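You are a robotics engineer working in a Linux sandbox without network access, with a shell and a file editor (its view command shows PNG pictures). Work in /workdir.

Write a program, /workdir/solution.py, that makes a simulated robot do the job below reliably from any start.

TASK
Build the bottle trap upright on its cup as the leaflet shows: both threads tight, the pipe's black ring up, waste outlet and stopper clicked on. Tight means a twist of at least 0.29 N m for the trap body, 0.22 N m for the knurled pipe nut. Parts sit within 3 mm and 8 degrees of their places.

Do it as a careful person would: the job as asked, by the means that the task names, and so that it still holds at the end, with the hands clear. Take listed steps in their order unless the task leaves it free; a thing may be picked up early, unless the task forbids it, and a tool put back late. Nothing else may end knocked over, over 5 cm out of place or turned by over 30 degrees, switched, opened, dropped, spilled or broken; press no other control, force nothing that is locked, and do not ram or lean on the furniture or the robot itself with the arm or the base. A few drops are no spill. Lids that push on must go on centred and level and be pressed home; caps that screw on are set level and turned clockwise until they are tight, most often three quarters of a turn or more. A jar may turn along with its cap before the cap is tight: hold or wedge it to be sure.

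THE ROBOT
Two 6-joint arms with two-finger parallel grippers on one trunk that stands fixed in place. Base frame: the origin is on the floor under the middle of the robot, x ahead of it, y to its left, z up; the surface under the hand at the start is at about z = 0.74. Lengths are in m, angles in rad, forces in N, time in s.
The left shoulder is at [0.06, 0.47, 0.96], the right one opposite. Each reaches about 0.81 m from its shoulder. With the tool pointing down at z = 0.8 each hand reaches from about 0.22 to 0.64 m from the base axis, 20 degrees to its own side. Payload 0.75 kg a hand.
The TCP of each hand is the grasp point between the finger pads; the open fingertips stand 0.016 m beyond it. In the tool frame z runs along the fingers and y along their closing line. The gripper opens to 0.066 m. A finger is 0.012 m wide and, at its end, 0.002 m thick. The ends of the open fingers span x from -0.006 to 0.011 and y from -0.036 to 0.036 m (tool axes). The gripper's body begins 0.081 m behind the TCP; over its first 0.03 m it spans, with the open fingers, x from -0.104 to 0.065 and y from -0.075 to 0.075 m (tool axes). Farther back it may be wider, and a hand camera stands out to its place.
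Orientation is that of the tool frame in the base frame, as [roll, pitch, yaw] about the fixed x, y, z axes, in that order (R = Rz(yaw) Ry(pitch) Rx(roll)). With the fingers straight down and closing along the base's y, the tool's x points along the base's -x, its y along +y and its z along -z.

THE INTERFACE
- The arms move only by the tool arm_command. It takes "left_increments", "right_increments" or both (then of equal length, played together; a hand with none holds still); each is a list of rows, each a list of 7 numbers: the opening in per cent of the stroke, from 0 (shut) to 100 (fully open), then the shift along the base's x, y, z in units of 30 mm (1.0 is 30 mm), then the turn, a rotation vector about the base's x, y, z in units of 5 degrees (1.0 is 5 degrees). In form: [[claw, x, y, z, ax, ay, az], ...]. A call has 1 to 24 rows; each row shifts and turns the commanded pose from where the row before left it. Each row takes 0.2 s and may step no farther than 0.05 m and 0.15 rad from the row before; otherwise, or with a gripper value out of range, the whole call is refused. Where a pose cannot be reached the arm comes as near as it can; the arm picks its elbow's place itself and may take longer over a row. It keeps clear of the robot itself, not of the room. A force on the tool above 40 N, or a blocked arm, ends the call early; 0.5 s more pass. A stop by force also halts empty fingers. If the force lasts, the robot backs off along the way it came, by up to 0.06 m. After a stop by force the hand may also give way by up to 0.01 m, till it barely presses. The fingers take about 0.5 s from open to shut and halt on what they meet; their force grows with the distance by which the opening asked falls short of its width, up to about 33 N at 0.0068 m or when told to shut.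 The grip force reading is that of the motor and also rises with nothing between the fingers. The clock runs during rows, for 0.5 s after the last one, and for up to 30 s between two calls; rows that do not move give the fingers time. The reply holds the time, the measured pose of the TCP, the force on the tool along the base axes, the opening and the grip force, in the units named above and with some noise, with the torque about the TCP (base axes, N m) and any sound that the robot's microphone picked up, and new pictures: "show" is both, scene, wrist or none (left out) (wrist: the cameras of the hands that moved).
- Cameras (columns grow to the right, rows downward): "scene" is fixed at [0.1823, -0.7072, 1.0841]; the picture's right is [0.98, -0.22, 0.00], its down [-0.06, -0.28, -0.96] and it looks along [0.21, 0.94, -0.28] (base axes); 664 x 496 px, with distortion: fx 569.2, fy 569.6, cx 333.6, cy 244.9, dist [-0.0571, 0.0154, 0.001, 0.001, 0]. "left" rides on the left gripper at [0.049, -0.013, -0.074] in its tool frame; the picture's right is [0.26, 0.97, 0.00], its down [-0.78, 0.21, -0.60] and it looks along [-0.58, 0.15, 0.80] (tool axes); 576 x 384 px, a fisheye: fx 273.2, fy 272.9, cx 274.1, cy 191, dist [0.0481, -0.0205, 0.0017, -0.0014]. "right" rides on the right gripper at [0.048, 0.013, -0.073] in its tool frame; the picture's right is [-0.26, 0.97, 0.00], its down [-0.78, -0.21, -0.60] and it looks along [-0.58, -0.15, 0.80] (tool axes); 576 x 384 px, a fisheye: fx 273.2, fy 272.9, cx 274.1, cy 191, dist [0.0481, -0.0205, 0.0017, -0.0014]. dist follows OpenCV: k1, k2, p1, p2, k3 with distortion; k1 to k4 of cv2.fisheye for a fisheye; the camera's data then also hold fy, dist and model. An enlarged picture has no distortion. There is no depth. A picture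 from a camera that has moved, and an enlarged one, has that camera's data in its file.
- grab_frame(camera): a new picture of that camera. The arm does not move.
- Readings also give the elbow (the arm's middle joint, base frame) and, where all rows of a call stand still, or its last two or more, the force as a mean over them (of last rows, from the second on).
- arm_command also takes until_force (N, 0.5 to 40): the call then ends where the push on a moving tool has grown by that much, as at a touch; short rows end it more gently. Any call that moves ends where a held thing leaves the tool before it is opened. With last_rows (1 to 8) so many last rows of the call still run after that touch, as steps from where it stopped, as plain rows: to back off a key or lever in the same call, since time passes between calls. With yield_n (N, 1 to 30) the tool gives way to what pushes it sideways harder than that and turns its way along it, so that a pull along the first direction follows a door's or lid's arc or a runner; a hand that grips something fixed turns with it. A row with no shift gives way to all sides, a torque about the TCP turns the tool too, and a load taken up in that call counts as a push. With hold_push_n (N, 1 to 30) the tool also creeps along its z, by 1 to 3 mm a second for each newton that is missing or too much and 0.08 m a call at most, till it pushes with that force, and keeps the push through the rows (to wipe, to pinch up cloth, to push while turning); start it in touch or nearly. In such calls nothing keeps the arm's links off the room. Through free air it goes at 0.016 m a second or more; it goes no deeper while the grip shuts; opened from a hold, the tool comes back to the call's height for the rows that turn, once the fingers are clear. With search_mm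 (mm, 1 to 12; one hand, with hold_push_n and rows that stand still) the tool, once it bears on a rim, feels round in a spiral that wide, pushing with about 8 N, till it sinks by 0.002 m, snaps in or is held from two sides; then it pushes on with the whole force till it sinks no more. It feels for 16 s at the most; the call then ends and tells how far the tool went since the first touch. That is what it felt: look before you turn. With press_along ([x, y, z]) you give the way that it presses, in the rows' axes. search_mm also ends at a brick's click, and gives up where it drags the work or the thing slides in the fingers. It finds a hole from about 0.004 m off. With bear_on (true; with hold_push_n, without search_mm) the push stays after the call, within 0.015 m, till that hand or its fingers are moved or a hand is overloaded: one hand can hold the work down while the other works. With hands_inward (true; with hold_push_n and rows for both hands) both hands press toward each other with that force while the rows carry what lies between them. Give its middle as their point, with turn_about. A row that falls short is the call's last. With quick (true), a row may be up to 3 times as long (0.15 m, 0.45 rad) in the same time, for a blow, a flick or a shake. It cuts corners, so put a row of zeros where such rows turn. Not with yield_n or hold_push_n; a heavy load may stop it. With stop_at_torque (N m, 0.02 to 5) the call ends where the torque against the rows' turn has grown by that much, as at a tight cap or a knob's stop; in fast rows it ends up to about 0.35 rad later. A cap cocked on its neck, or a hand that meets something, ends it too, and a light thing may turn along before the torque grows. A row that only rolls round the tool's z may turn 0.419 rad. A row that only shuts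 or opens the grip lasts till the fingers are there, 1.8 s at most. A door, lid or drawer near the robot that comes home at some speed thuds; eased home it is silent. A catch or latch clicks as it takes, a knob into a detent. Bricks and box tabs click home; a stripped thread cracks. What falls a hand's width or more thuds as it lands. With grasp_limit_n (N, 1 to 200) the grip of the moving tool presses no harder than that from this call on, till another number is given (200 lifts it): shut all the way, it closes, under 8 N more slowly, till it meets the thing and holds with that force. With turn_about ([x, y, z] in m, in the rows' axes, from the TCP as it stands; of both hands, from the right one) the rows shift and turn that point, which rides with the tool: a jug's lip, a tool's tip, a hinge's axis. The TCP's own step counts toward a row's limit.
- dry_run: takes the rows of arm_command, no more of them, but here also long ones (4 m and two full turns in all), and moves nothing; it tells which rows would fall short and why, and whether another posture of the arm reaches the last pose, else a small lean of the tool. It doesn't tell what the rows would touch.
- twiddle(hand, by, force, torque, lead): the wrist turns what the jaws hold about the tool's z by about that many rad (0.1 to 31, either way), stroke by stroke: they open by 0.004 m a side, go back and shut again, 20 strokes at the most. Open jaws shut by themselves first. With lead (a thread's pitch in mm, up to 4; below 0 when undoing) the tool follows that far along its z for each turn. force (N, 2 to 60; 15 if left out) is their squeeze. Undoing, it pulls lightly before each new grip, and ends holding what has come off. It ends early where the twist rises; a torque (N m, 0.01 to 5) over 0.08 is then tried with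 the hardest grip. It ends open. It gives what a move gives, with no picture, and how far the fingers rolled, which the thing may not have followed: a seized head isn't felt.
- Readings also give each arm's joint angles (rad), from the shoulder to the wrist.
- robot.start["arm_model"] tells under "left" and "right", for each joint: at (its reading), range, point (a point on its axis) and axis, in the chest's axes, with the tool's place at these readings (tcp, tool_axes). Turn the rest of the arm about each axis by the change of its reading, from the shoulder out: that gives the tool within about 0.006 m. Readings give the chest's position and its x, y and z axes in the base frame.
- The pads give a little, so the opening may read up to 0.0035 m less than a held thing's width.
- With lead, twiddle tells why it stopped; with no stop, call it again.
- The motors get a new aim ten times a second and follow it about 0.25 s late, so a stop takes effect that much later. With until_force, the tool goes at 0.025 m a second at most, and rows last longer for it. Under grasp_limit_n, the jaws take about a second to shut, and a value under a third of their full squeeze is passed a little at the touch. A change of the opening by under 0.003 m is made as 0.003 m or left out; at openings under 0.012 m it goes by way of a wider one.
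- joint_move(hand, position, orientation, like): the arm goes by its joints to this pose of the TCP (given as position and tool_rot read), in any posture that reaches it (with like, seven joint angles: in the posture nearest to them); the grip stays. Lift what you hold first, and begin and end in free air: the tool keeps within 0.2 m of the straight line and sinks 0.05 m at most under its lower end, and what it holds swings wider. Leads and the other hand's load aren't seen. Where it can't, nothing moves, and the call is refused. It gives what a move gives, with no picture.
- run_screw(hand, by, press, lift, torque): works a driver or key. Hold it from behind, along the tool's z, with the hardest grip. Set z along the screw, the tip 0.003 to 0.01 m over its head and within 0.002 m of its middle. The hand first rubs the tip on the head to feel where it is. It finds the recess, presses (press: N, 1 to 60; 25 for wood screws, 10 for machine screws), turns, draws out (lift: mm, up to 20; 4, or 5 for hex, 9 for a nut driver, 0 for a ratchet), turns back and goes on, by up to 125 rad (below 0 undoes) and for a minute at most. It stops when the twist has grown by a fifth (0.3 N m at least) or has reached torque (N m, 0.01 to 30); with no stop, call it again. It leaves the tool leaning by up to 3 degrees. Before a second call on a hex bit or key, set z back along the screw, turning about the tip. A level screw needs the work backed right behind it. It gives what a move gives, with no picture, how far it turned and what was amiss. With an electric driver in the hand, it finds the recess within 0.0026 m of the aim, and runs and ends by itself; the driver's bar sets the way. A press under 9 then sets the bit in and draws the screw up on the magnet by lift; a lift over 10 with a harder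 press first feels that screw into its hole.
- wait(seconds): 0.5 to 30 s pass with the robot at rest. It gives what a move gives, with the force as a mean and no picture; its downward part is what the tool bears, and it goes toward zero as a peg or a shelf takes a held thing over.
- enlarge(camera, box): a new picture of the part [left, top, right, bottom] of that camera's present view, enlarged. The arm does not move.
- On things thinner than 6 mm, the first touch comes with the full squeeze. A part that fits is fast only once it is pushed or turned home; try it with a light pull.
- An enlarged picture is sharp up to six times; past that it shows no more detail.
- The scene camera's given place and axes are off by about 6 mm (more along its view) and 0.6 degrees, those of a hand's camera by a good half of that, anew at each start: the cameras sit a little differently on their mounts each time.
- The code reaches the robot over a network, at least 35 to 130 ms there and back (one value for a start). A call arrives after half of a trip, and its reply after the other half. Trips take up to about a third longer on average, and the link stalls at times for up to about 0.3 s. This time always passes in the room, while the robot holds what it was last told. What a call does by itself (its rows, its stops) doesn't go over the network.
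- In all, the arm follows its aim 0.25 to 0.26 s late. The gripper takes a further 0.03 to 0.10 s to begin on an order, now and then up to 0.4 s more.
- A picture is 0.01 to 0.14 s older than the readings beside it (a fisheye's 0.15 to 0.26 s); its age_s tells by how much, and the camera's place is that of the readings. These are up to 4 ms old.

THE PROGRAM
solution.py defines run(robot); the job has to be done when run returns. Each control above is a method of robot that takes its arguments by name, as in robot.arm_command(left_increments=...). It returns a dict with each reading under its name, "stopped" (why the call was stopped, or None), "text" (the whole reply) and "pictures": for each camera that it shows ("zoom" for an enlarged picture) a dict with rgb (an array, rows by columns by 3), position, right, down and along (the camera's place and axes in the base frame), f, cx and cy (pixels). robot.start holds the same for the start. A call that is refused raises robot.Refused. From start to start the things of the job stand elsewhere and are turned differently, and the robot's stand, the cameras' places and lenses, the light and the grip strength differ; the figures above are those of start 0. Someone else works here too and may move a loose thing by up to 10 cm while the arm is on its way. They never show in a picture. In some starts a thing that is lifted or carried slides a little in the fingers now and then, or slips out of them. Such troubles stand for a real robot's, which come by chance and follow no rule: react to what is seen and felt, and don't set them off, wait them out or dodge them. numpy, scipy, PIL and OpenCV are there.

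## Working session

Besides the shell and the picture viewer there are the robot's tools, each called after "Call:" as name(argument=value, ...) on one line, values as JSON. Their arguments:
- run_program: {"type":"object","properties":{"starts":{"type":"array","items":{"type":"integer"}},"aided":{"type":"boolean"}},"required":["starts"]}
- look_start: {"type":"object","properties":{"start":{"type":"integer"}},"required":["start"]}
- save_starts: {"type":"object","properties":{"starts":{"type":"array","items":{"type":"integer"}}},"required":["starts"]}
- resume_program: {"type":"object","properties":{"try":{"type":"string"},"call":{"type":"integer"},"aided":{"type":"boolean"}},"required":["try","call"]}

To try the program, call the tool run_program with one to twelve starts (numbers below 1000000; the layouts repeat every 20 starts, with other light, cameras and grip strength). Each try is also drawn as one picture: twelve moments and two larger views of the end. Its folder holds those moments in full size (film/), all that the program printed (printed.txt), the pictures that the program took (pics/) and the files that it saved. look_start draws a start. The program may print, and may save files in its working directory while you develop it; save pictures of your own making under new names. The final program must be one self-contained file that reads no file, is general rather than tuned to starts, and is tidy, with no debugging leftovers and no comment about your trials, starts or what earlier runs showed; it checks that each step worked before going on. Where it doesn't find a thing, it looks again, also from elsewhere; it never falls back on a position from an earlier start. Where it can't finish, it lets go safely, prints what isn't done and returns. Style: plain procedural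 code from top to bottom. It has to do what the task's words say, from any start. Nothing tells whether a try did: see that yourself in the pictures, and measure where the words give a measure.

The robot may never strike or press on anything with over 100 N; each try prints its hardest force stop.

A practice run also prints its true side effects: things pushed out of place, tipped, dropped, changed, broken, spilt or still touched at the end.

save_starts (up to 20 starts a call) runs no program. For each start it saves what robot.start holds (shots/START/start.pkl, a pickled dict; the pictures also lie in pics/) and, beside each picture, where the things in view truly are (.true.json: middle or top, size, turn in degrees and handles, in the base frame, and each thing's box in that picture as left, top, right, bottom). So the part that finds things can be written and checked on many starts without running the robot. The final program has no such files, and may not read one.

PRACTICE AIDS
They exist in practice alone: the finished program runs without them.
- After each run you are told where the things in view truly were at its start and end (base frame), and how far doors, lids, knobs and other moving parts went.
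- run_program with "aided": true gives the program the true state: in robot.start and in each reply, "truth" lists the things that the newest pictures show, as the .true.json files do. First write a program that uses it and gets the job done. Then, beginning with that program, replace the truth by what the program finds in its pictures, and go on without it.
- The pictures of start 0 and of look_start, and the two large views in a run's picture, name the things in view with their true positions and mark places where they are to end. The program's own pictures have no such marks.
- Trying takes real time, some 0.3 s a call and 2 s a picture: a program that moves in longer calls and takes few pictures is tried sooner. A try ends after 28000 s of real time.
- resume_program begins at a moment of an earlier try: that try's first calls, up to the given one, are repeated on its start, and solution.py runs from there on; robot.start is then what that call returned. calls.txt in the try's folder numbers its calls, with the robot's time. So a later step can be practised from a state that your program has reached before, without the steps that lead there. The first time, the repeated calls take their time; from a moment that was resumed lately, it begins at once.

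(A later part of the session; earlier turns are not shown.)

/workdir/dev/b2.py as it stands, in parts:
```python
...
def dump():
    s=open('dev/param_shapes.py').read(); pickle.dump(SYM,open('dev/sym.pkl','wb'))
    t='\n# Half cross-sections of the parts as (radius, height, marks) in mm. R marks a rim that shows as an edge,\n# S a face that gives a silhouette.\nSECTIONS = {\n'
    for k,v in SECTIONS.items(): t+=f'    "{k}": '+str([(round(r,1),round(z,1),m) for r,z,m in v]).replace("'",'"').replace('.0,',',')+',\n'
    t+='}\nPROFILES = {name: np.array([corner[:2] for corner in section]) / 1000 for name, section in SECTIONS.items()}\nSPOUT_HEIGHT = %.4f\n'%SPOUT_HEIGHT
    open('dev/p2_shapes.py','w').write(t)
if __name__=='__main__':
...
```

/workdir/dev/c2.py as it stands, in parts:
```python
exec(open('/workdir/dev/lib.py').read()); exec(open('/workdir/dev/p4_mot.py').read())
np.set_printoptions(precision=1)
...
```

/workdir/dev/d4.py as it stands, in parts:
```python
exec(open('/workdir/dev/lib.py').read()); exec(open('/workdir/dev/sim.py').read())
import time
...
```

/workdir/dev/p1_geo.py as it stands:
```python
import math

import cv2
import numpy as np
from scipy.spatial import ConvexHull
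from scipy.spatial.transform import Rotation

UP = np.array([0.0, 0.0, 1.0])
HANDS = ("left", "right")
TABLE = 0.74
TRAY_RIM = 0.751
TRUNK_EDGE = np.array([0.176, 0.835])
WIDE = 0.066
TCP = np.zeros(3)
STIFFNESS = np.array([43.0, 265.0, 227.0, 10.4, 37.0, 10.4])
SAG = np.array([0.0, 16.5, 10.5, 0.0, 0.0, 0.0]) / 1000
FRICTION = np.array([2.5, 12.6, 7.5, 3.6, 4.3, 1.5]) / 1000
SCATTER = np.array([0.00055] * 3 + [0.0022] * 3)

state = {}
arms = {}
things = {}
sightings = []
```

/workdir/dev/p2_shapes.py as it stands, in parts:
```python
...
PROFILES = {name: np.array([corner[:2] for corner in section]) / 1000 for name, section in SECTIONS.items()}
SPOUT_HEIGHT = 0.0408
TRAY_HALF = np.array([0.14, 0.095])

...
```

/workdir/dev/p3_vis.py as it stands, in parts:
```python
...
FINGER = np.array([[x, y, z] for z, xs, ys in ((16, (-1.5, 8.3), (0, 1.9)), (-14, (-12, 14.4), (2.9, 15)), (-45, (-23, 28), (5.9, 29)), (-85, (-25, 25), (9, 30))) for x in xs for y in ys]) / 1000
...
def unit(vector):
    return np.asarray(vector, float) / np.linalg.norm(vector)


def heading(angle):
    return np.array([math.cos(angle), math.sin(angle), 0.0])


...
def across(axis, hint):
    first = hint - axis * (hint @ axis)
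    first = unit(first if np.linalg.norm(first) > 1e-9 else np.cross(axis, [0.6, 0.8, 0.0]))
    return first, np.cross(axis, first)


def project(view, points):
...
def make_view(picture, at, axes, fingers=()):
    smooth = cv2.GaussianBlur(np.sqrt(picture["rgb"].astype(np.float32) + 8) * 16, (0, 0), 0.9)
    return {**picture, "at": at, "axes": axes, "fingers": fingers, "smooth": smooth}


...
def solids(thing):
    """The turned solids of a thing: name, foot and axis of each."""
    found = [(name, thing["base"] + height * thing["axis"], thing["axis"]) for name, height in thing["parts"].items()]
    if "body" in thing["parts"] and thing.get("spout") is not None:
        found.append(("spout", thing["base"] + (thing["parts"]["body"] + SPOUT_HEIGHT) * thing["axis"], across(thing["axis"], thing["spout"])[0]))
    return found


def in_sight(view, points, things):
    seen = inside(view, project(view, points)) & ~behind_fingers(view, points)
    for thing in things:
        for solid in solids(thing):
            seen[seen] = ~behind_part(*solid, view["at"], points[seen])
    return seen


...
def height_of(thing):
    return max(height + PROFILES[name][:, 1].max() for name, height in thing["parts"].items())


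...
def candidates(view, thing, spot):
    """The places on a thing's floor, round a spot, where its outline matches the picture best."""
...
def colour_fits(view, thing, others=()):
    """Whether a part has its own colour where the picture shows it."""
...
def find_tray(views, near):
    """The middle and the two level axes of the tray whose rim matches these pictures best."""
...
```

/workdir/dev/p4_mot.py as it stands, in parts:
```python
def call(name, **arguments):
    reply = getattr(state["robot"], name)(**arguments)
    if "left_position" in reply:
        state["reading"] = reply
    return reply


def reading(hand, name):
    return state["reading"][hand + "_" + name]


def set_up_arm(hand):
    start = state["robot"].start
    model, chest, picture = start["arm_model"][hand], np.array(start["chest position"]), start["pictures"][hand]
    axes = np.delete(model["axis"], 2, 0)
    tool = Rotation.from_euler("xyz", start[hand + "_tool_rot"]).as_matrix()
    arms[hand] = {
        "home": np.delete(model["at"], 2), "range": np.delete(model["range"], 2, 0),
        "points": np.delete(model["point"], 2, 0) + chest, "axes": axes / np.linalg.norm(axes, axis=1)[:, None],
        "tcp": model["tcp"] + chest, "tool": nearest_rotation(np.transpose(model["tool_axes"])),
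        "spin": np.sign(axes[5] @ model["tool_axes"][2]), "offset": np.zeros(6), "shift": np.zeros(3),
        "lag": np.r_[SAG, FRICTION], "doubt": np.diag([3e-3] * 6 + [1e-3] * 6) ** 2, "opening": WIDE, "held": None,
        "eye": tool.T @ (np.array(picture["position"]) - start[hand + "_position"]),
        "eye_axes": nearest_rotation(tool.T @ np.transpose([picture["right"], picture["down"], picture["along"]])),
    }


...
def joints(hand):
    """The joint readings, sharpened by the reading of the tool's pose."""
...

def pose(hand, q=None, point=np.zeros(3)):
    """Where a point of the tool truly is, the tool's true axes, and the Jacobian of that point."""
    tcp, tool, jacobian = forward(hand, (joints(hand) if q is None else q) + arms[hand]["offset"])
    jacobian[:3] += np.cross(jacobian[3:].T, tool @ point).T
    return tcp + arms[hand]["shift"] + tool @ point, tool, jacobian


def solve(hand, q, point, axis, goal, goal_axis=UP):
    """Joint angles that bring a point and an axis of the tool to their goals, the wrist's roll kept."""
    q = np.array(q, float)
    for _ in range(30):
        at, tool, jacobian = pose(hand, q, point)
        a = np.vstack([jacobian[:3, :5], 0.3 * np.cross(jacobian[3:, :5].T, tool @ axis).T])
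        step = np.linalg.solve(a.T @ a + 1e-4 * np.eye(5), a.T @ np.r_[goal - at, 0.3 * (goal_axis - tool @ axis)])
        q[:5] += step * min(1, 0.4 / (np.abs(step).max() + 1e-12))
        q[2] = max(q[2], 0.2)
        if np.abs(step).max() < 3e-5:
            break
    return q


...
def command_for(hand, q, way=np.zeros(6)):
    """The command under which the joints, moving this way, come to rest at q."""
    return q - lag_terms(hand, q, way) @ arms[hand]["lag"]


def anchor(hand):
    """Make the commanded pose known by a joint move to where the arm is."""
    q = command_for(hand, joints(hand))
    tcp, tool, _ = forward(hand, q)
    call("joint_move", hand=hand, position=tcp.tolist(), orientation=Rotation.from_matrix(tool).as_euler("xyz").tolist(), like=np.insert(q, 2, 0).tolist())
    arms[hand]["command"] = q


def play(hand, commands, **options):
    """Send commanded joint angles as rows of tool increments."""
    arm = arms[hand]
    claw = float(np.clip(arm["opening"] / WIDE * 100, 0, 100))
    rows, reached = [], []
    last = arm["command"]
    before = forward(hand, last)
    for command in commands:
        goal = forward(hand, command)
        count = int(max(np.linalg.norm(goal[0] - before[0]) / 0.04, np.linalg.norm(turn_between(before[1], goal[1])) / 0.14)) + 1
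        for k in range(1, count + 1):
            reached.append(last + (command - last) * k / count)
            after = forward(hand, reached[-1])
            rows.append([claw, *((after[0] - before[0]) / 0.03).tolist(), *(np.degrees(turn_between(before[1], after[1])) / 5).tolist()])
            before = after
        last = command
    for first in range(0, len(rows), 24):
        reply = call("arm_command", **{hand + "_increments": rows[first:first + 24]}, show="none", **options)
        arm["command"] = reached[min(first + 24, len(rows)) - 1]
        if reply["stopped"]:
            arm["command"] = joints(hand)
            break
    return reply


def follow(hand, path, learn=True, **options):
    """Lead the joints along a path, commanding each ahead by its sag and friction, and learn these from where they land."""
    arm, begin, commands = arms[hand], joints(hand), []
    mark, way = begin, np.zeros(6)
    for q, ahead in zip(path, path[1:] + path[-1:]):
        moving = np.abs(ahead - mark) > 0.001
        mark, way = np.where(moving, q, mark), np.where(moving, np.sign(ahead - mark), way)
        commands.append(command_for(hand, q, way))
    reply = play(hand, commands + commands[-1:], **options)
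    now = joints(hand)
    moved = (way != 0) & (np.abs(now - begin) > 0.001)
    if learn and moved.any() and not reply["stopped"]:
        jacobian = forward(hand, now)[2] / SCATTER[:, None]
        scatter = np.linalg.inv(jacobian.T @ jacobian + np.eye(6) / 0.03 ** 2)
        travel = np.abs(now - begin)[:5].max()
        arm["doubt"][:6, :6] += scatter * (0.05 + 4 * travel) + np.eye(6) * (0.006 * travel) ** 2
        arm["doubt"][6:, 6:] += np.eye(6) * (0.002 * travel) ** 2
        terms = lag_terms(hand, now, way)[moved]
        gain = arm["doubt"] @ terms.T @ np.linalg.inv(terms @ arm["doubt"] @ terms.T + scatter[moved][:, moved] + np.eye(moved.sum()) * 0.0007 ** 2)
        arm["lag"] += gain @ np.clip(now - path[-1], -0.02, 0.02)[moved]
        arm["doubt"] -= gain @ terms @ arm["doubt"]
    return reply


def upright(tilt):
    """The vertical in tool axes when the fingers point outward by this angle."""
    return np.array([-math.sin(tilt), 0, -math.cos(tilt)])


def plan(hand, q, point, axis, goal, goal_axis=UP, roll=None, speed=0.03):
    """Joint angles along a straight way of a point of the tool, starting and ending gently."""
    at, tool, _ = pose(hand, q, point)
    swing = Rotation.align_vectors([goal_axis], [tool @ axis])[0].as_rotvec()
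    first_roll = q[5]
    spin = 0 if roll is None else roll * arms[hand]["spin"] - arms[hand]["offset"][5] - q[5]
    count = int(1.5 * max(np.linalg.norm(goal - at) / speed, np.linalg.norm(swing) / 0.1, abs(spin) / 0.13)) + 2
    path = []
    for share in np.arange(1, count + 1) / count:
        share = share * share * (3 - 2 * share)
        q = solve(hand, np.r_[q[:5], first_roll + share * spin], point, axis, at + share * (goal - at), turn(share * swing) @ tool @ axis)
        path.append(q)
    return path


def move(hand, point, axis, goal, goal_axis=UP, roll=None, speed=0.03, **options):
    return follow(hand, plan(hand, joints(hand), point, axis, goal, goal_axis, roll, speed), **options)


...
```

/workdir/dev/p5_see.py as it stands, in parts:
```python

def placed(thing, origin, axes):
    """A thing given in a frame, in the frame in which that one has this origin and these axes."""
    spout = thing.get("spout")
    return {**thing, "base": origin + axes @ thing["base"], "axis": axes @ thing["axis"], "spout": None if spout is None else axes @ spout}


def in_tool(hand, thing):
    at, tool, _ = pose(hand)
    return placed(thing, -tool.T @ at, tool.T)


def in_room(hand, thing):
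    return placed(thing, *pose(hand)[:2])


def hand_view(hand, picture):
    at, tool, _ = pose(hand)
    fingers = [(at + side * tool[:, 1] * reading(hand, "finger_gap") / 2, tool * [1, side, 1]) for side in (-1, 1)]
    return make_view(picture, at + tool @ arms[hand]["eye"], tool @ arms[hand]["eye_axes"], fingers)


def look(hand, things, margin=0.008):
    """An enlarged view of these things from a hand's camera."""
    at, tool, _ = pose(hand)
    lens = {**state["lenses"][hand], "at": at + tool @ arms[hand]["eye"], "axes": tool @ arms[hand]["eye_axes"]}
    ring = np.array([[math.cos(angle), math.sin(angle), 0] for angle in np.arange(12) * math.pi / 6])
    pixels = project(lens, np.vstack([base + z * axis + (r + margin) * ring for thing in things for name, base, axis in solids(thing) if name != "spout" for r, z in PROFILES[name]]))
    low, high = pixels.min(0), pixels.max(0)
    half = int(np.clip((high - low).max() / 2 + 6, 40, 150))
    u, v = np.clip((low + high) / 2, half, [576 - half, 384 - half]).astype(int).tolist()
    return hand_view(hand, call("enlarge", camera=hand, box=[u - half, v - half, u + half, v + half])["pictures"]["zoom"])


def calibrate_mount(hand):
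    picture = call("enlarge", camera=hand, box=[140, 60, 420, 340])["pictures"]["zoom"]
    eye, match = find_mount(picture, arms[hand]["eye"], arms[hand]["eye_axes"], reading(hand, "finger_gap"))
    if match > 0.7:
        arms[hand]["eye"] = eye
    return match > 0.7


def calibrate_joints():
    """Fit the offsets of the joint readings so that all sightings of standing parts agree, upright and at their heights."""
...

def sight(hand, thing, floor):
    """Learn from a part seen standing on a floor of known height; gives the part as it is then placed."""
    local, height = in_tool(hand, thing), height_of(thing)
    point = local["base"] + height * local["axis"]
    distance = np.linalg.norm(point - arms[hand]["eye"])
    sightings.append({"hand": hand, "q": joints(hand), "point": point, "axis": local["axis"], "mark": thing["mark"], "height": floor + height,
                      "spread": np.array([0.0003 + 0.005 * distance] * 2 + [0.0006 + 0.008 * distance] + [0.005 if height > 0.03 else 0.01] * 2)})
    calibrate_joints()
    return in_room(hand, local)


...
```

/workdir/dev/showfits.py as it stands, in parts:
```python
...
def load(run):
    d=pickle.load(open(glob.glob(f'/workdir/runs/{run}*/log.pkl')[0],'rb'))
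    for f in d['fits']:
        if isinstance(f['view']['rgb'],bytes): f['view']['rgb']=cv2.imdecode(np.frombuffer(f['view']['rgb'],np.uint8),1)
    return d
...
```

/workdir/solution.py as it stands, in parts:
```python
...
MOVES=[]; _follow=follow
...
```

```bash
cd /workdir; python3 - <<'EOF'
p='/workdir/dev/'
s=open(p+'p4_mot.py').read()
s=s.replace('''        state["reading"] = reply
    return reply
''','''        state["reading"] = reply
    if "snap" in str(reply.get("heard")):
        state["snapped"] = True
    return reply
''')
s=s.replace('''        if reply["stopped"]:
            arm["command"] = joints(hand)
            break
    return reply
''','''        if reply["stopped"]:
            arm["command"] = joints(hand)
            raise RuntimeError(f"the {hand} arm was stopped: {reply['stopped']}")
''')
s=s.replace('def play(hand, commands, **options):','def play(hand, commands):')
s=s.replace('''reply = call("arm_command", **{hand + "_increments": rows[first:first + 24]}, show="none", **options)''','''reply = call("arm_command", **{hand + "_increments": rows[first:first + 24]}, show="none")''')
s=s.replace('def follow(hand, path, learn=True, **options):','def follow(hand, path, learn=True):')
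s=s.replace('''    reply = play(hand, commands + commands[-1:], **options)
''','''    play(hand, commands + commands[-1:])
''')
s=s.replace(''' and moved.any() and not reply["stopped"]:''',''' and moved.any():''')
s=s.replace('''        arm["doubt"] -= gain @ terms @ arm["doubt"]
    return reply
''','''        arm["doubt"] -= gain @ terms @ arm["doubt"]
''')
s=s.replace('def pose(hand, q=None, point=np.zeros(3)):','def pose(hand, q=None, point=TCP):')
s=s[:s.index('def move(hand')]
s+='''def move(hand, point, axis, goal, roll=None, speed=0.03, learn=True):
    """Bring a point of the tool straight to its goal, with an axis of the tool upright."""
    follow(hand, plan(hand, joints(hand), point, axis, goal, roll, speed), learn)


def settle(hand, point, axis, goal, within=0.0012, within_height=0.0015, tries=3):
    """Correct the place of a point of the tool until it is near enough."""
    for _ in range(tries):
        error = goal - pose(hand, None, point)[0]
        if math.hypot(*error[:2]) < within and abs(error[2]) < within_height:
            break
        move(hand, point, axis, goal, speed=0.008)


def retreat(hand, distance):
    at, tool, _ = pose(hand)
    move(hand, TCP, tool.T @ UP, at - tool[:, 2] * distance, speed=0.02)


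def set_grip(hand, opening):
    arms[hand]["opening"] = opening
    play(hand, [command_for(hand, joints(hand))] * 5)


def pushing(hand, q, force):
    """The command under which the tool, resting on something at q, presses straight down with this force."""
    at, tool, jacobian = pose(hand, q)
    down = solve(hand, q, TCP, tool.T @ UP, at - UP * 0.01) - q
    return command_for(hand, q, np.where(np.abs(down) > 0.003, np.sign(down), 0)) - force * jacobian[2] / STIFFNESS


def rolled(hand, command, angle):
    return command + np.r_[np.zeros(5), arms[hand]["spin"] * angle]


def other(hand):
    return HANDS[1 - HANDS.index(hand)]


def reach(hand, at):
    return np.linalg.norm(at[..., :2] - arms[hand]["points"][0, :2], axis=-1)


def outward(hand, at):
    return unit(np.r_[(at - arms[hand]["points"][0])[:2], 0])


def leaning(hand, at, tilt):
    """The axes of a tool at this place whose fingers point down and, by this angle, away from the shoulder."""
    out = outward(hand, at)
    return np.transpose([-out * math.cos(tilt) - UP * math.sin(tilt), np.cross(UP, out), out * math.sin(tilt) - UP * math.cos(tilt)])


def hand_points(hand):
    """Points spread over a hand and what it holds, in tool axes."""
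    fingers = np.vstack([FINGER, (FINGER[:-4] + FINGER[4:]) / 2]) + [0, reading(hand, "finger_gap") / 2, 0]
    points = [HAND_BODY, fingers, fingers * [1, -1, 1]]
    held = arms[hand]["held"]
    for name, base, axis in solids(held) if held else ():
        e1, e2 = across(axis, UP)
        radius, height = EXTENTS[name]
        points.append([base + z * axis + radius * (math.cos(angle) * e1 + math.sin(angle) * e2) for z in np.linspace(0, height, 4) for angle in np.arange(8) * math.pi / 4])
    return np.vstack(points)


def clearance(points, obstacles):
    """How far these points keep from the robot's trunk and from some things."""
    gaps = [np.linalg.norm(np.maximum(points[:, ::2] - TRUNK_EDGE, 0), axis=1).min()]
    for name, base, axis in (solid for thing in obstacles for solid in solids(thing)):
        radius, height = EXTENTS[name]
        along = (points - base) @ axis
        sideways = np.linalg.norm(points - base - along[:, None] * axis, axis=1)
        gaps.append(np.hypot(np.maximum(sideways - radius, 0), np.maximum(np.abs(along - height / 2) - height / 2, 0)).min())
    return min(gaps)


def path_clearance(hand, path, obstacles):
    """For each pose of a path, how far a hand keeps from the trunk, the other hand and some things."""
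    at, tool, _ = pose(other(hand))
    theirs, own = at + hand_points(other(hand)) @ tool.T, hand_points(hand)
    gaps = []
    for q in path:
        at, tool, _ = pose(hand, q)
        points = at + own @ tool.T
        gaps.append(min(clearance(points, obstacles), cdist(points, theirs).min()))
    return np.array(gaps)


def travel(hand, point, axis, goal, roll=0.0):
    """Like move, but over whatever stands in the straight way."""
    q = joints(hand)
    at, tool, _ = pose(hand, q, point)
    ways = []
    for rise in (None, 0.0, 0.03, 0.06, 0.1, 0.15):
        path = [q]
        if rise is not None:
            top = max(at[2], goal[2]) + rise
            path += plan(hand, q, point, tool.T @ UP, np.r_[at[:2], top])
            path += plan(hand, path[-1], point, axis, np.r_[goal[:2], top], roll)
        path += plan(hand, path[-1], point, axis, goal, roll)
        gaps = path_clearance(hand, path, things.values())
        ways.append((gaps.min(), path[1:]))
        if gaps.min() > min(0.02, 0.8 * gaps[0], 0.8 * gaps[-1]):
            break
    follow(hand, max(ways, key=lambda way: way[0])[1])
'''
s=s.replace('def solve(hand, q, point, axis, goal, goal_axis=UP):','def solve(hand, q, point, axis, goal, goal_axis=UP):')
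s=s.replace('def plan(hand, q, point, axis, goal, goal_axis=UP, roll=None, speed=0.03):','def plan(hand, q, point, axis, goal, roll=None, speed=0.03):')
s=s.replace('Rotation.align_vectors([goal_axis], [tool @ axis])','Rotation.align_vectors([UP], [tool @ axis])')
open(p+'p4_mot.py','w').write(s)

s=open(p+'p1_geo.py').read()
s=s.replace('''from scipy.spatial.transform''','''from scipy.spatial.distance import cdist
from scipy.spatial.transform''')
open(p+'p1_geo.py','w').write(s)

s=open(p+'p2_shapes.py').read()
s=s.replace('''SPOUT_HEIGHT = 0.0408
''','''EXTENTS = {name: profile.max(0) for name, profile in PROFILES.items()}
SPOUT_HEIGHT = 0.0408
''')
s+='''
# Boxes that make up a hand behind its fingers, as ranges of x, y and z in tool axes: the two cameras, the rail and the wrist.
HAND_BOXES = (((49, 68), (-25, 25), (-90, -68)), ((-104, -25), (-25, 25), (-140, -100)), ((-18, 30), (-77, 77), (-103, -81)), ((-25, 25), (-25, 25), (-230, -130)))
HAND_BODY = np.vstack([np.stack(np.meshgrid(*(np.linspace(low, high, (high - low) // 26 + 2) for low, high in box)), -1).reshape(-1, 3) for box in HAND_BOXES]) / 1000
'''
open(p+'p2_shapes.py','w').write(s)
s=open(p+'p3_vis.py').read()
s=s.replace('height + PROFILES[name][:, 1].max() for','height + EXTENTS[name][1] for')
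open(p+'p3_vis.py','w').write(s)

s=open(p+'p5_see.py').read()
cal=s[s.index('def calibrate_mount'):s.index('def sight(')]
s='''

def placed(thing, origin, axes):
    """A thing given in a frame, in the frame in which that one has this origin and these axes."""
    return {**thing, "base": origin + axes @ thing["base"], "axis": axes @ thing["axis"]}


def in_tool(hand, thing):
    at, tool, _ = pose(hand)
    return placed(thing, -tool.T @ at, tool.T)


def in_room(hand, thing):
    return placed(thing, *pose(hand)[:2])


def standing(name, base):
    return {"parts": {name: 0.0}, "base": base, "axis": UP}


def hand_view(hand, picture, q=None):
    """A hand's picture with the true place of its camera and of the fingers that may hide something in it."""
    fingers = []
    for owner in (other(hand), hand):
        at, tool, _ = pose(owner, q if owner == hand else None)
        fingers += [(at + side * tool[:, 1] * reading(owner, "finger_gap") / 2, tool * [1, side, 1]) for side in (-1, 1)]
    return make_view(picture, at + tool @ arms[hand]["eye"], tool @ arms[hand]["eye_axes"], fingers)


def look_at(hand, centre, radius):
    """An enlarged view of a ball in the room from a hand's camera."""
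    at, tool, _ = pose(hand)
    lens = {**state["robot"].start["pictures"][hand], "at": at + tool @ arms[hand]["eye"], "axes": tool @ arms[hand]["eye_axes"]}
    height, width = lens["rgb"].shape[:2]
    half = int(np.clip(lens["f"] * math.atan(radius / np.linalg.norm(centre - lens["at"])), 40, 150))
    u, v = np.clip(project(lens, centre), half, [width - half, height - half]).astype(int).tolist()
    return hand_view(hand, call("enlarge", camera=hand, box=[u - half, v - half, u + half, v + half])["pictures"]["zoom"])


def look(hand, thing, margin):
    height = height_of(thing)
    return look_at(hand, thing["base"] + thing["axis"] * height / 2, math.hypot(height / 2, 0.028) + margin)


'''+cal+'''def note(hand, name, found, same):
    """Keep the place of a standing thing, and learn the arms' offsets from it; same tells that it has not moved since it was last noted."""
    local, height = in_tool(hand, found), height_of(found)
    point = local["base"] + height * local["axis"]
    distance = np.linalg.norm(point - arms[hand]["eye"])
    mark = things[name]["seen"]["mark"] if same and "seen" in things[name] else len(sightings)
    sighting = {
        "hand": hand, "q": joints(hand), "local": local, "point": point, "axis": local["axis"], "mark": mark, "height": FLOORS[name] + height,
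        "spread": np.array([0.0003 + 0.005 * distance] * 2 + [(0.0006 if name == "cup" else 0.0015) + 0.008 * distance] + [0.005 if height > 0.03 else 0.01] * 2),
    }
    things[name] = {"parts": found["parts"], "seen": sighting}
    if abs(found["base"][2] - FLOORS[name]) < 0.035:
        sightings.append(sighting)
        calibrate_joints()
    for thing in things.values():
        if "seen" in thing:
            now = placed(thing["seen"]["local"], *pose(thing["seen"]["hand"], thing["seen"]["q"])[:2])
            thing.update(base=now["base"], axis=now["axis"])


def recognise(hand, name, guess, span, depth):
    """A thing as a hand's camera sees it near a guessed place, or None if it is not there."""
    view = look(hand, guess, span)
    neighbours = [thing for key, thing in things.items() if key != name and np.linalg.norm(thing["base"] - guess["base"]) < 0.12]
    found = fit(view, guess, neighbours, span, depth)
    if found["match"] > (0.45 if len(guess["parts"]) > 1 else 0.52) and colour_fits(view, found, neighbours):
        return found
    return None


def see(hand, name, span=0.012, still=0.01):
    """Look at a thing where it was last seen; gives how far off it is, or None if it is not there."""
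    guess = things[name]
    found = recognise(hand, name, guess, span, min(span, 0.02))
    if found is None:
        return None
    off = np.linalg.norm(found["base"] - guess["base"])
    note(hand, name, found, off < still)
    return off


def overlook(hand, spot):
    """Take a hand to where its camera has a wide view round a spot on the table, and take a picture."""
    spot = np.r_[spot[:2], TABLE]
    back = np.clip(reach(hand, spot) - 0.25, -0.05, 0.2)
    travel(hand, TCP, upright(math.atan((back + 0.065) / 0.33) - 0.38), spot - outward(hand, spot) * back + UP * 0.27)
    return call("grab_frame", camera=hand)["pictures"][hand]


def search(hand, picture, name, parts, spot):
    """Find a thing in a wide picture that a hand has just taken, and make sure of it by an enlarged one."""
    model = {"parts": parts, "base": UP * FLOORS[name], "axis": UP}
    taken = [thing["base"][:2] for key, thing in things.items() if key != name]
    free = [place for place in candidates(hand_view(hand, picture), model, spot) if all(np.linalg.norm(place[:2] - base) > 0.035 for base in taken)]
    for place in free[:3]:
        found = recognise(hand, name, {**model, "base": place}, 0.008, 0.024)
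        if found is not None:
            note(hand, name, found, False)
            return True
    return False


def find_again(hand, name, parts, last):
    """Search for a thing that is not where it was, first round its last place."""
    things.pop(name, None)
    for spot in [last[:2] + step for step in ([0, 0], [-0.06, 0.08], [-0.06, -0.08], [0.08, 0])] + list(SURVEY[hand]):
        if reach(hand, np.array(spot)) < 0.76 and search(hand, overlook(hand, spot), name, parts, spot):
            return
    raise LookupError(f"the {name} is not to be found")


def survey():
    """Find all parts and both trays, and tie the two arms together by the cup."""
    for hand in HANDS:
        names, shots = [name for name in GRIPS if GRIPS[name]["hand"] == hand], []
        for count, spot in enumerate(SURVEY[hand]):
            if count >= 2 and all(name in things for name in names):
                break
            shots.append((overlook(hand, spot), joints(hand)))
            for name in names:
                if name not in things:
                    search(hand, shots[-1][0], name, {name: 0.0}, spot)
                elif name != "cup" and count == 1 and in_sight(hand_view(hand, shots[-1][0]), things[name]["base"] + 0.03 * np.eye(3), []).all():
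                    see(hand, name, 0.02, 0.03)
        missing = [name for name in names if name not in things]
        if missing:
            raise LookupError(f"the {missing[0]} is not to be found")
        state[hand + " shots"] = shots
    for hand in HANDS:
        overlook(hand, things["cup"]["base"])
    for hand in HANDS:
        if see(hand, "cup", 0.03, 0.05) is None:
            find_again(hand, "cup", {"cup": 0.0}, things["cup"]["base"])
    state["trays"] = [
        find_tray([hand_view(hand, *shot) for shot in state.pop(hand + " shots")], np.mean([things[name]["base"] for name in GRIPS if GRIPS[name]["hand"] == hand and name != "cup"], 0))
        for hand in HANDS
    ]
'''
open(p+'p5_see.py','w').write(s)

s=open(p+'p2_shapes.py').read()
s+='''
# How each part is held: by which hand, the point of the tool that goes to the part's axis, its height on the part,
# the opening round the part before and after, and the opening read in the grip. Rings are taken by their wall.
GRIPS = {
    "cup": {"hand": "left", "point": (0.0034, 0, 0.016), "height": 0.049, "open": WIDE, "gap": 0.044},
    "body": {"hand": "left", "point": (0, 0, 0.016), "height": 0.0655, "open": WIDE, "gap": 0.039},
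    "washer": {"hand": "left", "point": (0.0034, -0.01855, 0.016), "height": 0.0025, "open": 0.016, "gap": 0.003},
    "seal": {"hand": "left", "point": (0.0034, -0.0252, 0.016), "height": 0.002, "open": 0.016, "gap": 0.0036},
    "sieve": {"hand": "right", "point": (0.0034, 0, 0.011), "height": 0.029, "open": 0.02, "gap": 0.008},
    "nut": {"hand": "right", "point": (0.0034, 0, 0.010), "height": 0.012, "open": WIDE, "gap": 0.0486},
    "outlet": {"hand": "right", "point": (0.0034, 0, 0.008), "height": 0.038, "open": WIDE, "gap": 0.056},
    "pipe": {"hand": "right", "point": (0.0034, 0, 0.010), "height": 0.045, "open": WIDE, "gap": 0.030},
    "stopper": {"hand": "right", "point": (0.0034, 0, 0.010), "height": 0.011, "open": WIDE, "gap": 0.0525},
}
FLOORS = {**dict.fromkeys(GRIPS, TABLE + 0.005), "cup": TABLE, "seal": TABLE + 0.013, "washer": TABLE + 0.013}
SURVEY = {
    "left": ((0.36, 0.31), (0.34, 0.13), (0.45, 0.42), (0.48, 0.15), (0.30, 0.42)),
    "right": ((0.33, -0.08), (0.33, 0.07), (0.45, -0.05), (0.32, -0.2), (0.45, -0.2)),
}
'''
open(p+'p2_shapes.py','w').write(s)
EOF
cat > dev/p6_job.py <<'EOF'


def set_up(robot):
    state.clear()
    things.clear()
    sightings.clear()
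    state.update(robot=robot, reading=robot.start)
    for hand in HANDS:
        set_up_arm(hand)
    for hand in HANDS:
        anchor(hand)
        calibrate_mount(hand)


def holder_points(site):
    tool = leaning("right", site, HOLD_TILT)
    return site + UP * HOLD_HEIGHT + (hand_points("right") - HOLD_POINT) @ tool.T


def choose_site(gone):
    """The place on the bare table that both arms reach best, with room for the hand that holds the cup once these parts are gone."""
    here = things["cup"]["base"]
    grid = np.stack(np.meshgrid(np.arange(0.32, 0.56, 0.004), np.arange(-0.1, 0.32, 0.004), TABLE), -1).reshape(-1, 3)
    sites = np.vstack([np.r_[here[:2], TABLE], grid])
    cost = np.maximum(reach("right", sites) - 0.13, reach("left", sites)) + 0.1 * np.linalg.norm(sites - here, axis=1)
    cost[0] -= 0.012
    free = sites[:, 0] > 0.03 + min(middle[0] - np.abs(axes[:, 0]) @ TRAY_HALF for middle, axes in state["trays"])
    for middle, axes in state["trays"]:
        free &= np.linalg.norm(np.maximum(np.abs((sites - middle) @ axes.T) - TRAY_HALF, 0), axis=1) > 0.04
    loose = {name: thing for name, thing in things.items() if name != "cup"}
    for thing in loose.values():
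        free &= np.linalg.norm(sites - thing["base"], axis=1) > 0.08
    for site in sites[free][np.argsort(cost[free])]:
        if clearance(holder_points(site), [thing for name, thing in loose.items() if name not in gone]) > 0.012:
            return site
    return sites[0]
EOF
cat >> dev/p2_shapes.py <<'EOF'

# The right hand holds the cup against the twist from the side, low and tilted.
HOLD_POINT = np.array([0.0034, 0, 0.013])
HOLD_TILT = math.radians(61)
HOLD_HEIGHT = 0.036
EOF
cat > dev/dbg.py <<'EOF'

import pickle,copy,base64,time,traceback
np.set_printoptions(precision=1, suppress=True, linewidth=220)
TRUE={'cup':'trap cup','seal':'cup seal','washer':'pipe washer','body':'trap body','pipe':'inlet pipe','nut':'knurled pipe nut','outlet':'waste outlet','sieve':'hair sieve','stopper':'mushroom stopper'}
LOG=[]; FITS=[]; MOVES=[]; TRACE=[]; DEV={'n':0,'truth':{},'t0':time.time(),'depth':0}; _call=call; _fit=fit; _follow=follow
def log(*a): TRACE.append(f"{DEV['n']:4d} "+'  '*DEV['depth']+' '.join(str(x) for x in a))
def call(name, **kw):
    r=_call(name, **kw); DEV['n']+=1
    LOG.append(dict(n=DEV['n'],name=name,kw=kw,r={k:v for k,v in r.items() if k not in('pictures','text')},cmd={h:arms[h].get('command') for h in arms}))
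    if r.get('truth'): DEV['truth'].update({t['name']:{**t,'n':DEV['n']} for t in r['truth']})
    if r['stopped']: log('STOP',r['stopped'])
    extra=[l for l in r['text'].split('\n') if l and not l.startswith(('left_','right_','t:','chest','left joints','right joints','stops so far')) and name not in('enlarge','grab_frame')]
    if extra: log('TEXT',extra)
    return r
def true_base(n):
    t=DEV['truth'].get(TRUE[n])
    if t is None: return np.zeros(3)
    y=np.radians(t['yaw']); return np.array([*t['centre'][:2],t['foot_top_z'][0]])-heading(y)*0.0135*(n=='body')
def truth_of(n):
    t=DEV['truth'].get(TRUE[n]); return '' if t is None else f"[{n} {true_base(n)*1e3} yaw {t['yaw']} tilt {t['tilt']} @{t['n']}]"
def slim(t): return {k:v for k,v in t.items() if k!='seen'}
def fit(view,thing,others=(),*a,**kw):
    t=_fit(view,thing,others,*a,**kw); v={k:w for k,w in view.items() if k not in('smooth','rgb')}
    v['rgb']=FITS[-1]['view']['rgb'] if FITS and FITS[-1]['n']==DEV['n'] else cv2.imencode('.jpg',view['rgb'],[1,93])[1].tobytes()
    FITS.append(dict(n=DEV['n'],view=v,guess=slim(thing),thing=slim(t),others=[slim(o) for o in others],a=a,kw=kw)); n=list(t['parts'])
    log(f"fit {n[0]}{'+'+n[-1] if len(n)>1 else ''} base {t['base']*1e3} moved {(t['base']-thing['base'])*1e3} axis {np.degrees(t['axis'][:2])} m {t['match']:.2f}",truth_of(n[0]))
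    return t
def follow(hand,path,learn=True):
    b=joints(hand); lag=arms[hand]['lag'].copy(); c0=arms[hand]['command'].copy(); _follow(hand,path,learn); err=pose(hand)[0]-pose(hand,path[-1])[0]
    MOVES.append(dict(n=DEV['n'],hand=hand,begin=b,path=np.array(path),now=joints(hand),lag=lag,cmd0=c0,cmd=arms[hand]['command'].copy(),learn=learn,held=arms[hand].get('held') is not None,err=err))
    log(f"{hand} -> {pose(hand)[0]*1e3} rows {len(path)} err {err*1e3} q {np.degrees(joints(hand)).round()} F {reading(hand,'force')}")
def rep(h,tag=''):
    p,R,_=pose(h); log(f"{tag} {h} tcp={p*1e3} lag={((joints(h)-arms[h]['command'])*1e3).round(0)} F={reading(h,'force')} M={reading(h,'moment')} gap={reading(h,'finger_gap')} grip={reading(h,'grasp_force')}")
def brief(x):
    if isinstance(x,np.ndarray): return str(x*1e3) if x.size<=3 else 'array'
    if isinstance(x,dict): return '{'+'+'.join(x['parts'])+'}' if 'parts' in x else '{}'
    if isinstance(x,(tuple,list)): return '('+', '.join(brief(y) for y in x)+')'
    return f'{x:.4f}' if isinstance(x,float) else str(x)
def checkpoint(name):
    log('CHECKPOINT',name,DEV['n'])
    pickle.dump(dict(dev={**DEV,'depth':0},state={k:v for k,v in state.items() if k not in('robot','reading')},reading={k:v for k,v in state['reading'].items() if k!='pictures'},arms=arms,sightings=sightings,things=things),open(f"ck_{DEV['n']:04d}_{name}.pkl",'wb'))
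def traced(name,after=None,ck=False):
    if name not in globals(): return
    f=globals()[name]
    def g(*a,**k):
        if ck and DEV['depth']==0: checkpoint(name+'_'+'_'.join(x for x in a if isinstance(x,str)))
        log(f"> {name}{brief(a)} t={state.get('reading',{}).get('t')} real={time.time()-DEV['t0']:.0f}"); DEV['depth']+=1
        try: r=f(*a,**k)
        except Exception as e: log('EXC',repr(e)); raise
        finally: DEV['depth']-=1
        if r is not None: log(f'< {name}',brief(r))
        if after: after(*a)
        return r
    globals()[name]=g
def show_things(*a):
    for n,t in things.items(): log(f"   {n} {t['base']*1e3} err {(t['base']-true_base(n))*1e3}")
    for h in HANDS: log('   offsets',h,np.degrees(arms[h]['offset']),arms[h]['shift']*1e3)
def save():
    open('trace.txt','w').write('\n'.join(TRACE)+'\n')
    pickle.dump(dict(log=LOG,moves=MOVES,fits=FITS,arms=arms,sightings=sightings,things=things,trays=state.get('trays')),open('log.pkl','wb'))
def restore(robot):
    d=pickle.loads(base64.b64decode(RESUME)); state.update(d['state'],robot=robot,reading=d['reading']); arms.update(d['arms']); sightings[:]=d['sightings']; things.update(d['things']); DEV.update(d['dev'],t0=time.time())
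traced('survey',show_things,True)
for name in ('shift_trap','add','screw','press'): traced(name,None,True)
for name in ('find_again','search','choose_site','take','set_on','gauge','seated','tighten','grip_top','hold_cup','watch','inspect','best_tilt','recover','find_spout','calibrate_mount'): traced(name)
_set_grip=set_grip
def set_grip(h,o):
    _set_grip(h,o); rep(h,f'grip {o}')
_run=globals().get('run')
def run(robot):
    try: (main if 'main' in globals() else _run)(robot)
    except Exception: log(traceback.format_exc()); raise
    finally: save()
EOF
cat > dev/e22.py <<'EOF'
def main(robot):
    set_up(robot); survey()
    for (m,ax),n in zip(state['trays'],('brown trap tray','brown waste tray')):
        t=DEV['truth'][n]; print(n[6:11],(m[:2]-t['centre'][:2])*1e3,round((np.degrees(np.arctan2(ax[0,1],ax[0,0]))-t['yaw'])%180-90,1),end=' ')
    print('worst',max((round(float(np.linalg.norm(t['base']-true_base(n))*1e3)),n) for n,t in things.items()),'sites',choose_site(())*1e3,choose_site(('pipe','nut'))*1e3,'real',round(time.time()-DEV['t0']))
EOF
python3 - <<'EOF'
p='/workdir/dev/'
s=open(p+'p5_see.py').read()
s=s.replace('''{**state["robot"].start["pictures"][hand], "at"''','''{**arms[hand]["lens"], "at"''').replace('''    height, width = lens["rgb"].shape[:2]
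''','').replace('[width - half, height - half]','np.array(lens["size"]) - half')
open(p+'p5_see.py','w').write(s)
s=open(p+'p4_mot.py').read()
s=s.replace('''        "eye": tool.T''','''        "lens": {"size": picture["rgb"].shape[1::-1], **{key: picture[key] for key in ("model", "dist", "f", "fy", "cx", "cy")}},
        "eye": tool.T''')
open(p+'p4_mot.py','w').write(s)
EOF
cat > dev/mk.sh <<'EOF'
#!/bin/bash
# mk.sh [-r checkpoint.pkl] extra files...   (p1..p6 always first)
cd /workdir; R=""; if [ "$1" = "-r" ]; then R=$2; shift; shift; fi
cat dev/p1_geo.py dev/p2_shapes.py dev/p3_vis.py dev/p4_mot.py dev/p5_see.py dev/p6_job.py "$@" > solution.py
if [ -n "$R" ]; then echo "RESUME='$(base64 -w0 $R)'" >> solution.py; python3 -c "import pickle;print('resume at call',pickle.load(open('$R','rb'))['dev']['n'])"; fi
python3 -m py_compile solution.py
EOF
dev/mk.sh dev/dbg.py dev/e22.py
```

```text
(no output)
```

Call:
run_program(starts=[1,5], aided=true)

```text
start 1: the program ran to its end; ended at 37 s after 47 calls; force stops 0; side effects: none; picture: runs/027_start1/film.png
truly, at the start (base frame, m): trap cup middle [0.39, 0.247, 0.77], turned -69.0 degrees; cup seal middle [0.297, 0.415, 0.755], turned -95.0 degrees; inlet pipe middle [0.453, 0.041, 0.795], turned -95.0 degrees; pipe washer middle [0.354, 0.491, 0.756], turned -95.0 degrees; hair sieve middle [0.368, 0.048, 0.762], turned -95.0 degrees; trap body middle [0.461, 0.452, 0.783], turned -95.0 degrees; knurled pipe nut middle [0.284, 0.056, 0.755], turned -95.0 degrees; waste outlet middle [0.401, -0.04, 0.765], turned -95.0 degrees; mushroom stopper middle [0.306, -0.031, 0.755], turned -95.0 degrees; brown waste tray middle [0.36, 0.009, 0.745], turned -95.0 degrees; brown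 trap tray middle [0.385, 0.448, 0.746], turned -95.0 degrees; bottle trap leaflet middle [0.681, 0.163, 0.873], turned -91.0 degrees
truly, at the end (base frame, m): trap cup middle [0.39, 0.247, 0.77], turned -69.0 degrees; cup seal middle [0.297, 0.415, 0.755], turned -95.0 degrees; inlet pipe middle [0.453, 0.041, 0.795], turned -95.0 degrees; pipe washer middle [0.354, 0.491, 0.756], turned -95.0 degrees; hair sieve middle [0.368, 0.048, 0.762], turned -95.0 degrees; trap body middle [0.461, 0.452, 0.783], turned -95.0 degrees; knurled pipe nut middle [0.284, 0.056, 0.755], turned -95.0 degrees; waste outlet middle [0.401, -0.04, 0.765], turned -95.0 degrees; mushroom stopper middle [0.306, -0.031, 0.755], turned -95.0 degrees; brown waste tray middle [0.36, 0.009, 0.745], turned -95.0 degrees; brown trap tray middle [0.385, 0.448, 0.746], turned -95.0 degrees; bottle trap leaflet middle [0.681, 0.163, 0.873], turned -91.0 degrees
trap  [-6.2 -0.6] 1.5 waste [ 2.2 -0.2] 1.5 worst (20, 'stopper') sites [364. 196. 740.] [320. 156. 740.] real 66

start 5: the program crashed; ended at 23 s after 26 calls; force stops 0; side effects: none; picture: runs/027_start5/film.png
truly, at the start (base frame, m): trap cup middle [0.413, 0.019, 0.77], turned -123.0 degrees; cup seal middle [0.282, 0.209, 0.755], turned -88.0 degrees; inlet pipe middle [0.456, -0.145, 0.795], turned -87.0 degrees; pipe washer middle [0.329, 0.291, 0.756], turned -88.0 degrees; hair sieve middle [0.371, -0.148, 0.762], turned -87.0 degrees; trap body middle [0.44, 0.265, 0.783], turned -88.0 degrees; knurled pipe nut middle [0.287, -0.152, 0.755], turned -87.0 degrees; waste outlet middle [0.415, -0.232, 0.765], turned -87.0 degrees; mushroom stopper middle [0.32, -0.236, 0.755], turned -87.0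 degrees; brown trap tray middle [0.365, 0.252, 0.746], turned -88.0 degrees; brown waste tray middle [0.368, -0.189, 0.745], turned -87.0 degrees; bottle trap leaflet middle [0.648, -0.014, 0.873], turned -92.0 degrees
truly, at the end (base frame, m): trap cup middle [0.413, 0.019, 0.77], turned -123.0 degrees; cup seal middle [0.282, 0.209, 0.755], turned -88.0 degrees; inlet pipe middle [0.456, -0.145, 0.795], turned -87.0 degrees; pipe washer middle [0.329, 0.291, 0.756], turned -88.0 degrees; hair sieve middle [0.371, -0.148, 0.762], turned -87.0 degrees; trap body middle [0.44, 0.265, 0.783], turned -88.0 degrees; knurled pipe nut middle [0.287, -0.152, 0.755], turned -87.0 degrees; waste outlet middle [0.415, -0.232, 0.765], turned -87.0 degrees; mushroom stopper middle [0.32, -0.236, 0.755], turned -87.0 degrees; brown trap tray middle [0.365, 0.252, 0.746], turned -88.0 degrees; brown waste tray middle [0.368, -0.189, 0.745], turned -87.0 degrees
Traceback (most recent call last):
  File "solution.py", line 930, in run
    try: (main if 'main' in globals() else _run)(robot)
         ~~~~~~~~~~~~~~~~~~~~~~~~~~~~~~~~~~~~~~~^^^^^^^
  File "solution.py", line 934, in main
    set_up(robot); survey()
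                   ~~~~~~^^
  File "solution.py", line 907, in g
    try: r=f(*a,**k)
           ~^^^^^^^^
  File "solution.py", line 813, in survey
    raise LookupError(f"the {missing[0]} is not to be found")
LookupError: the body is not to be found
```

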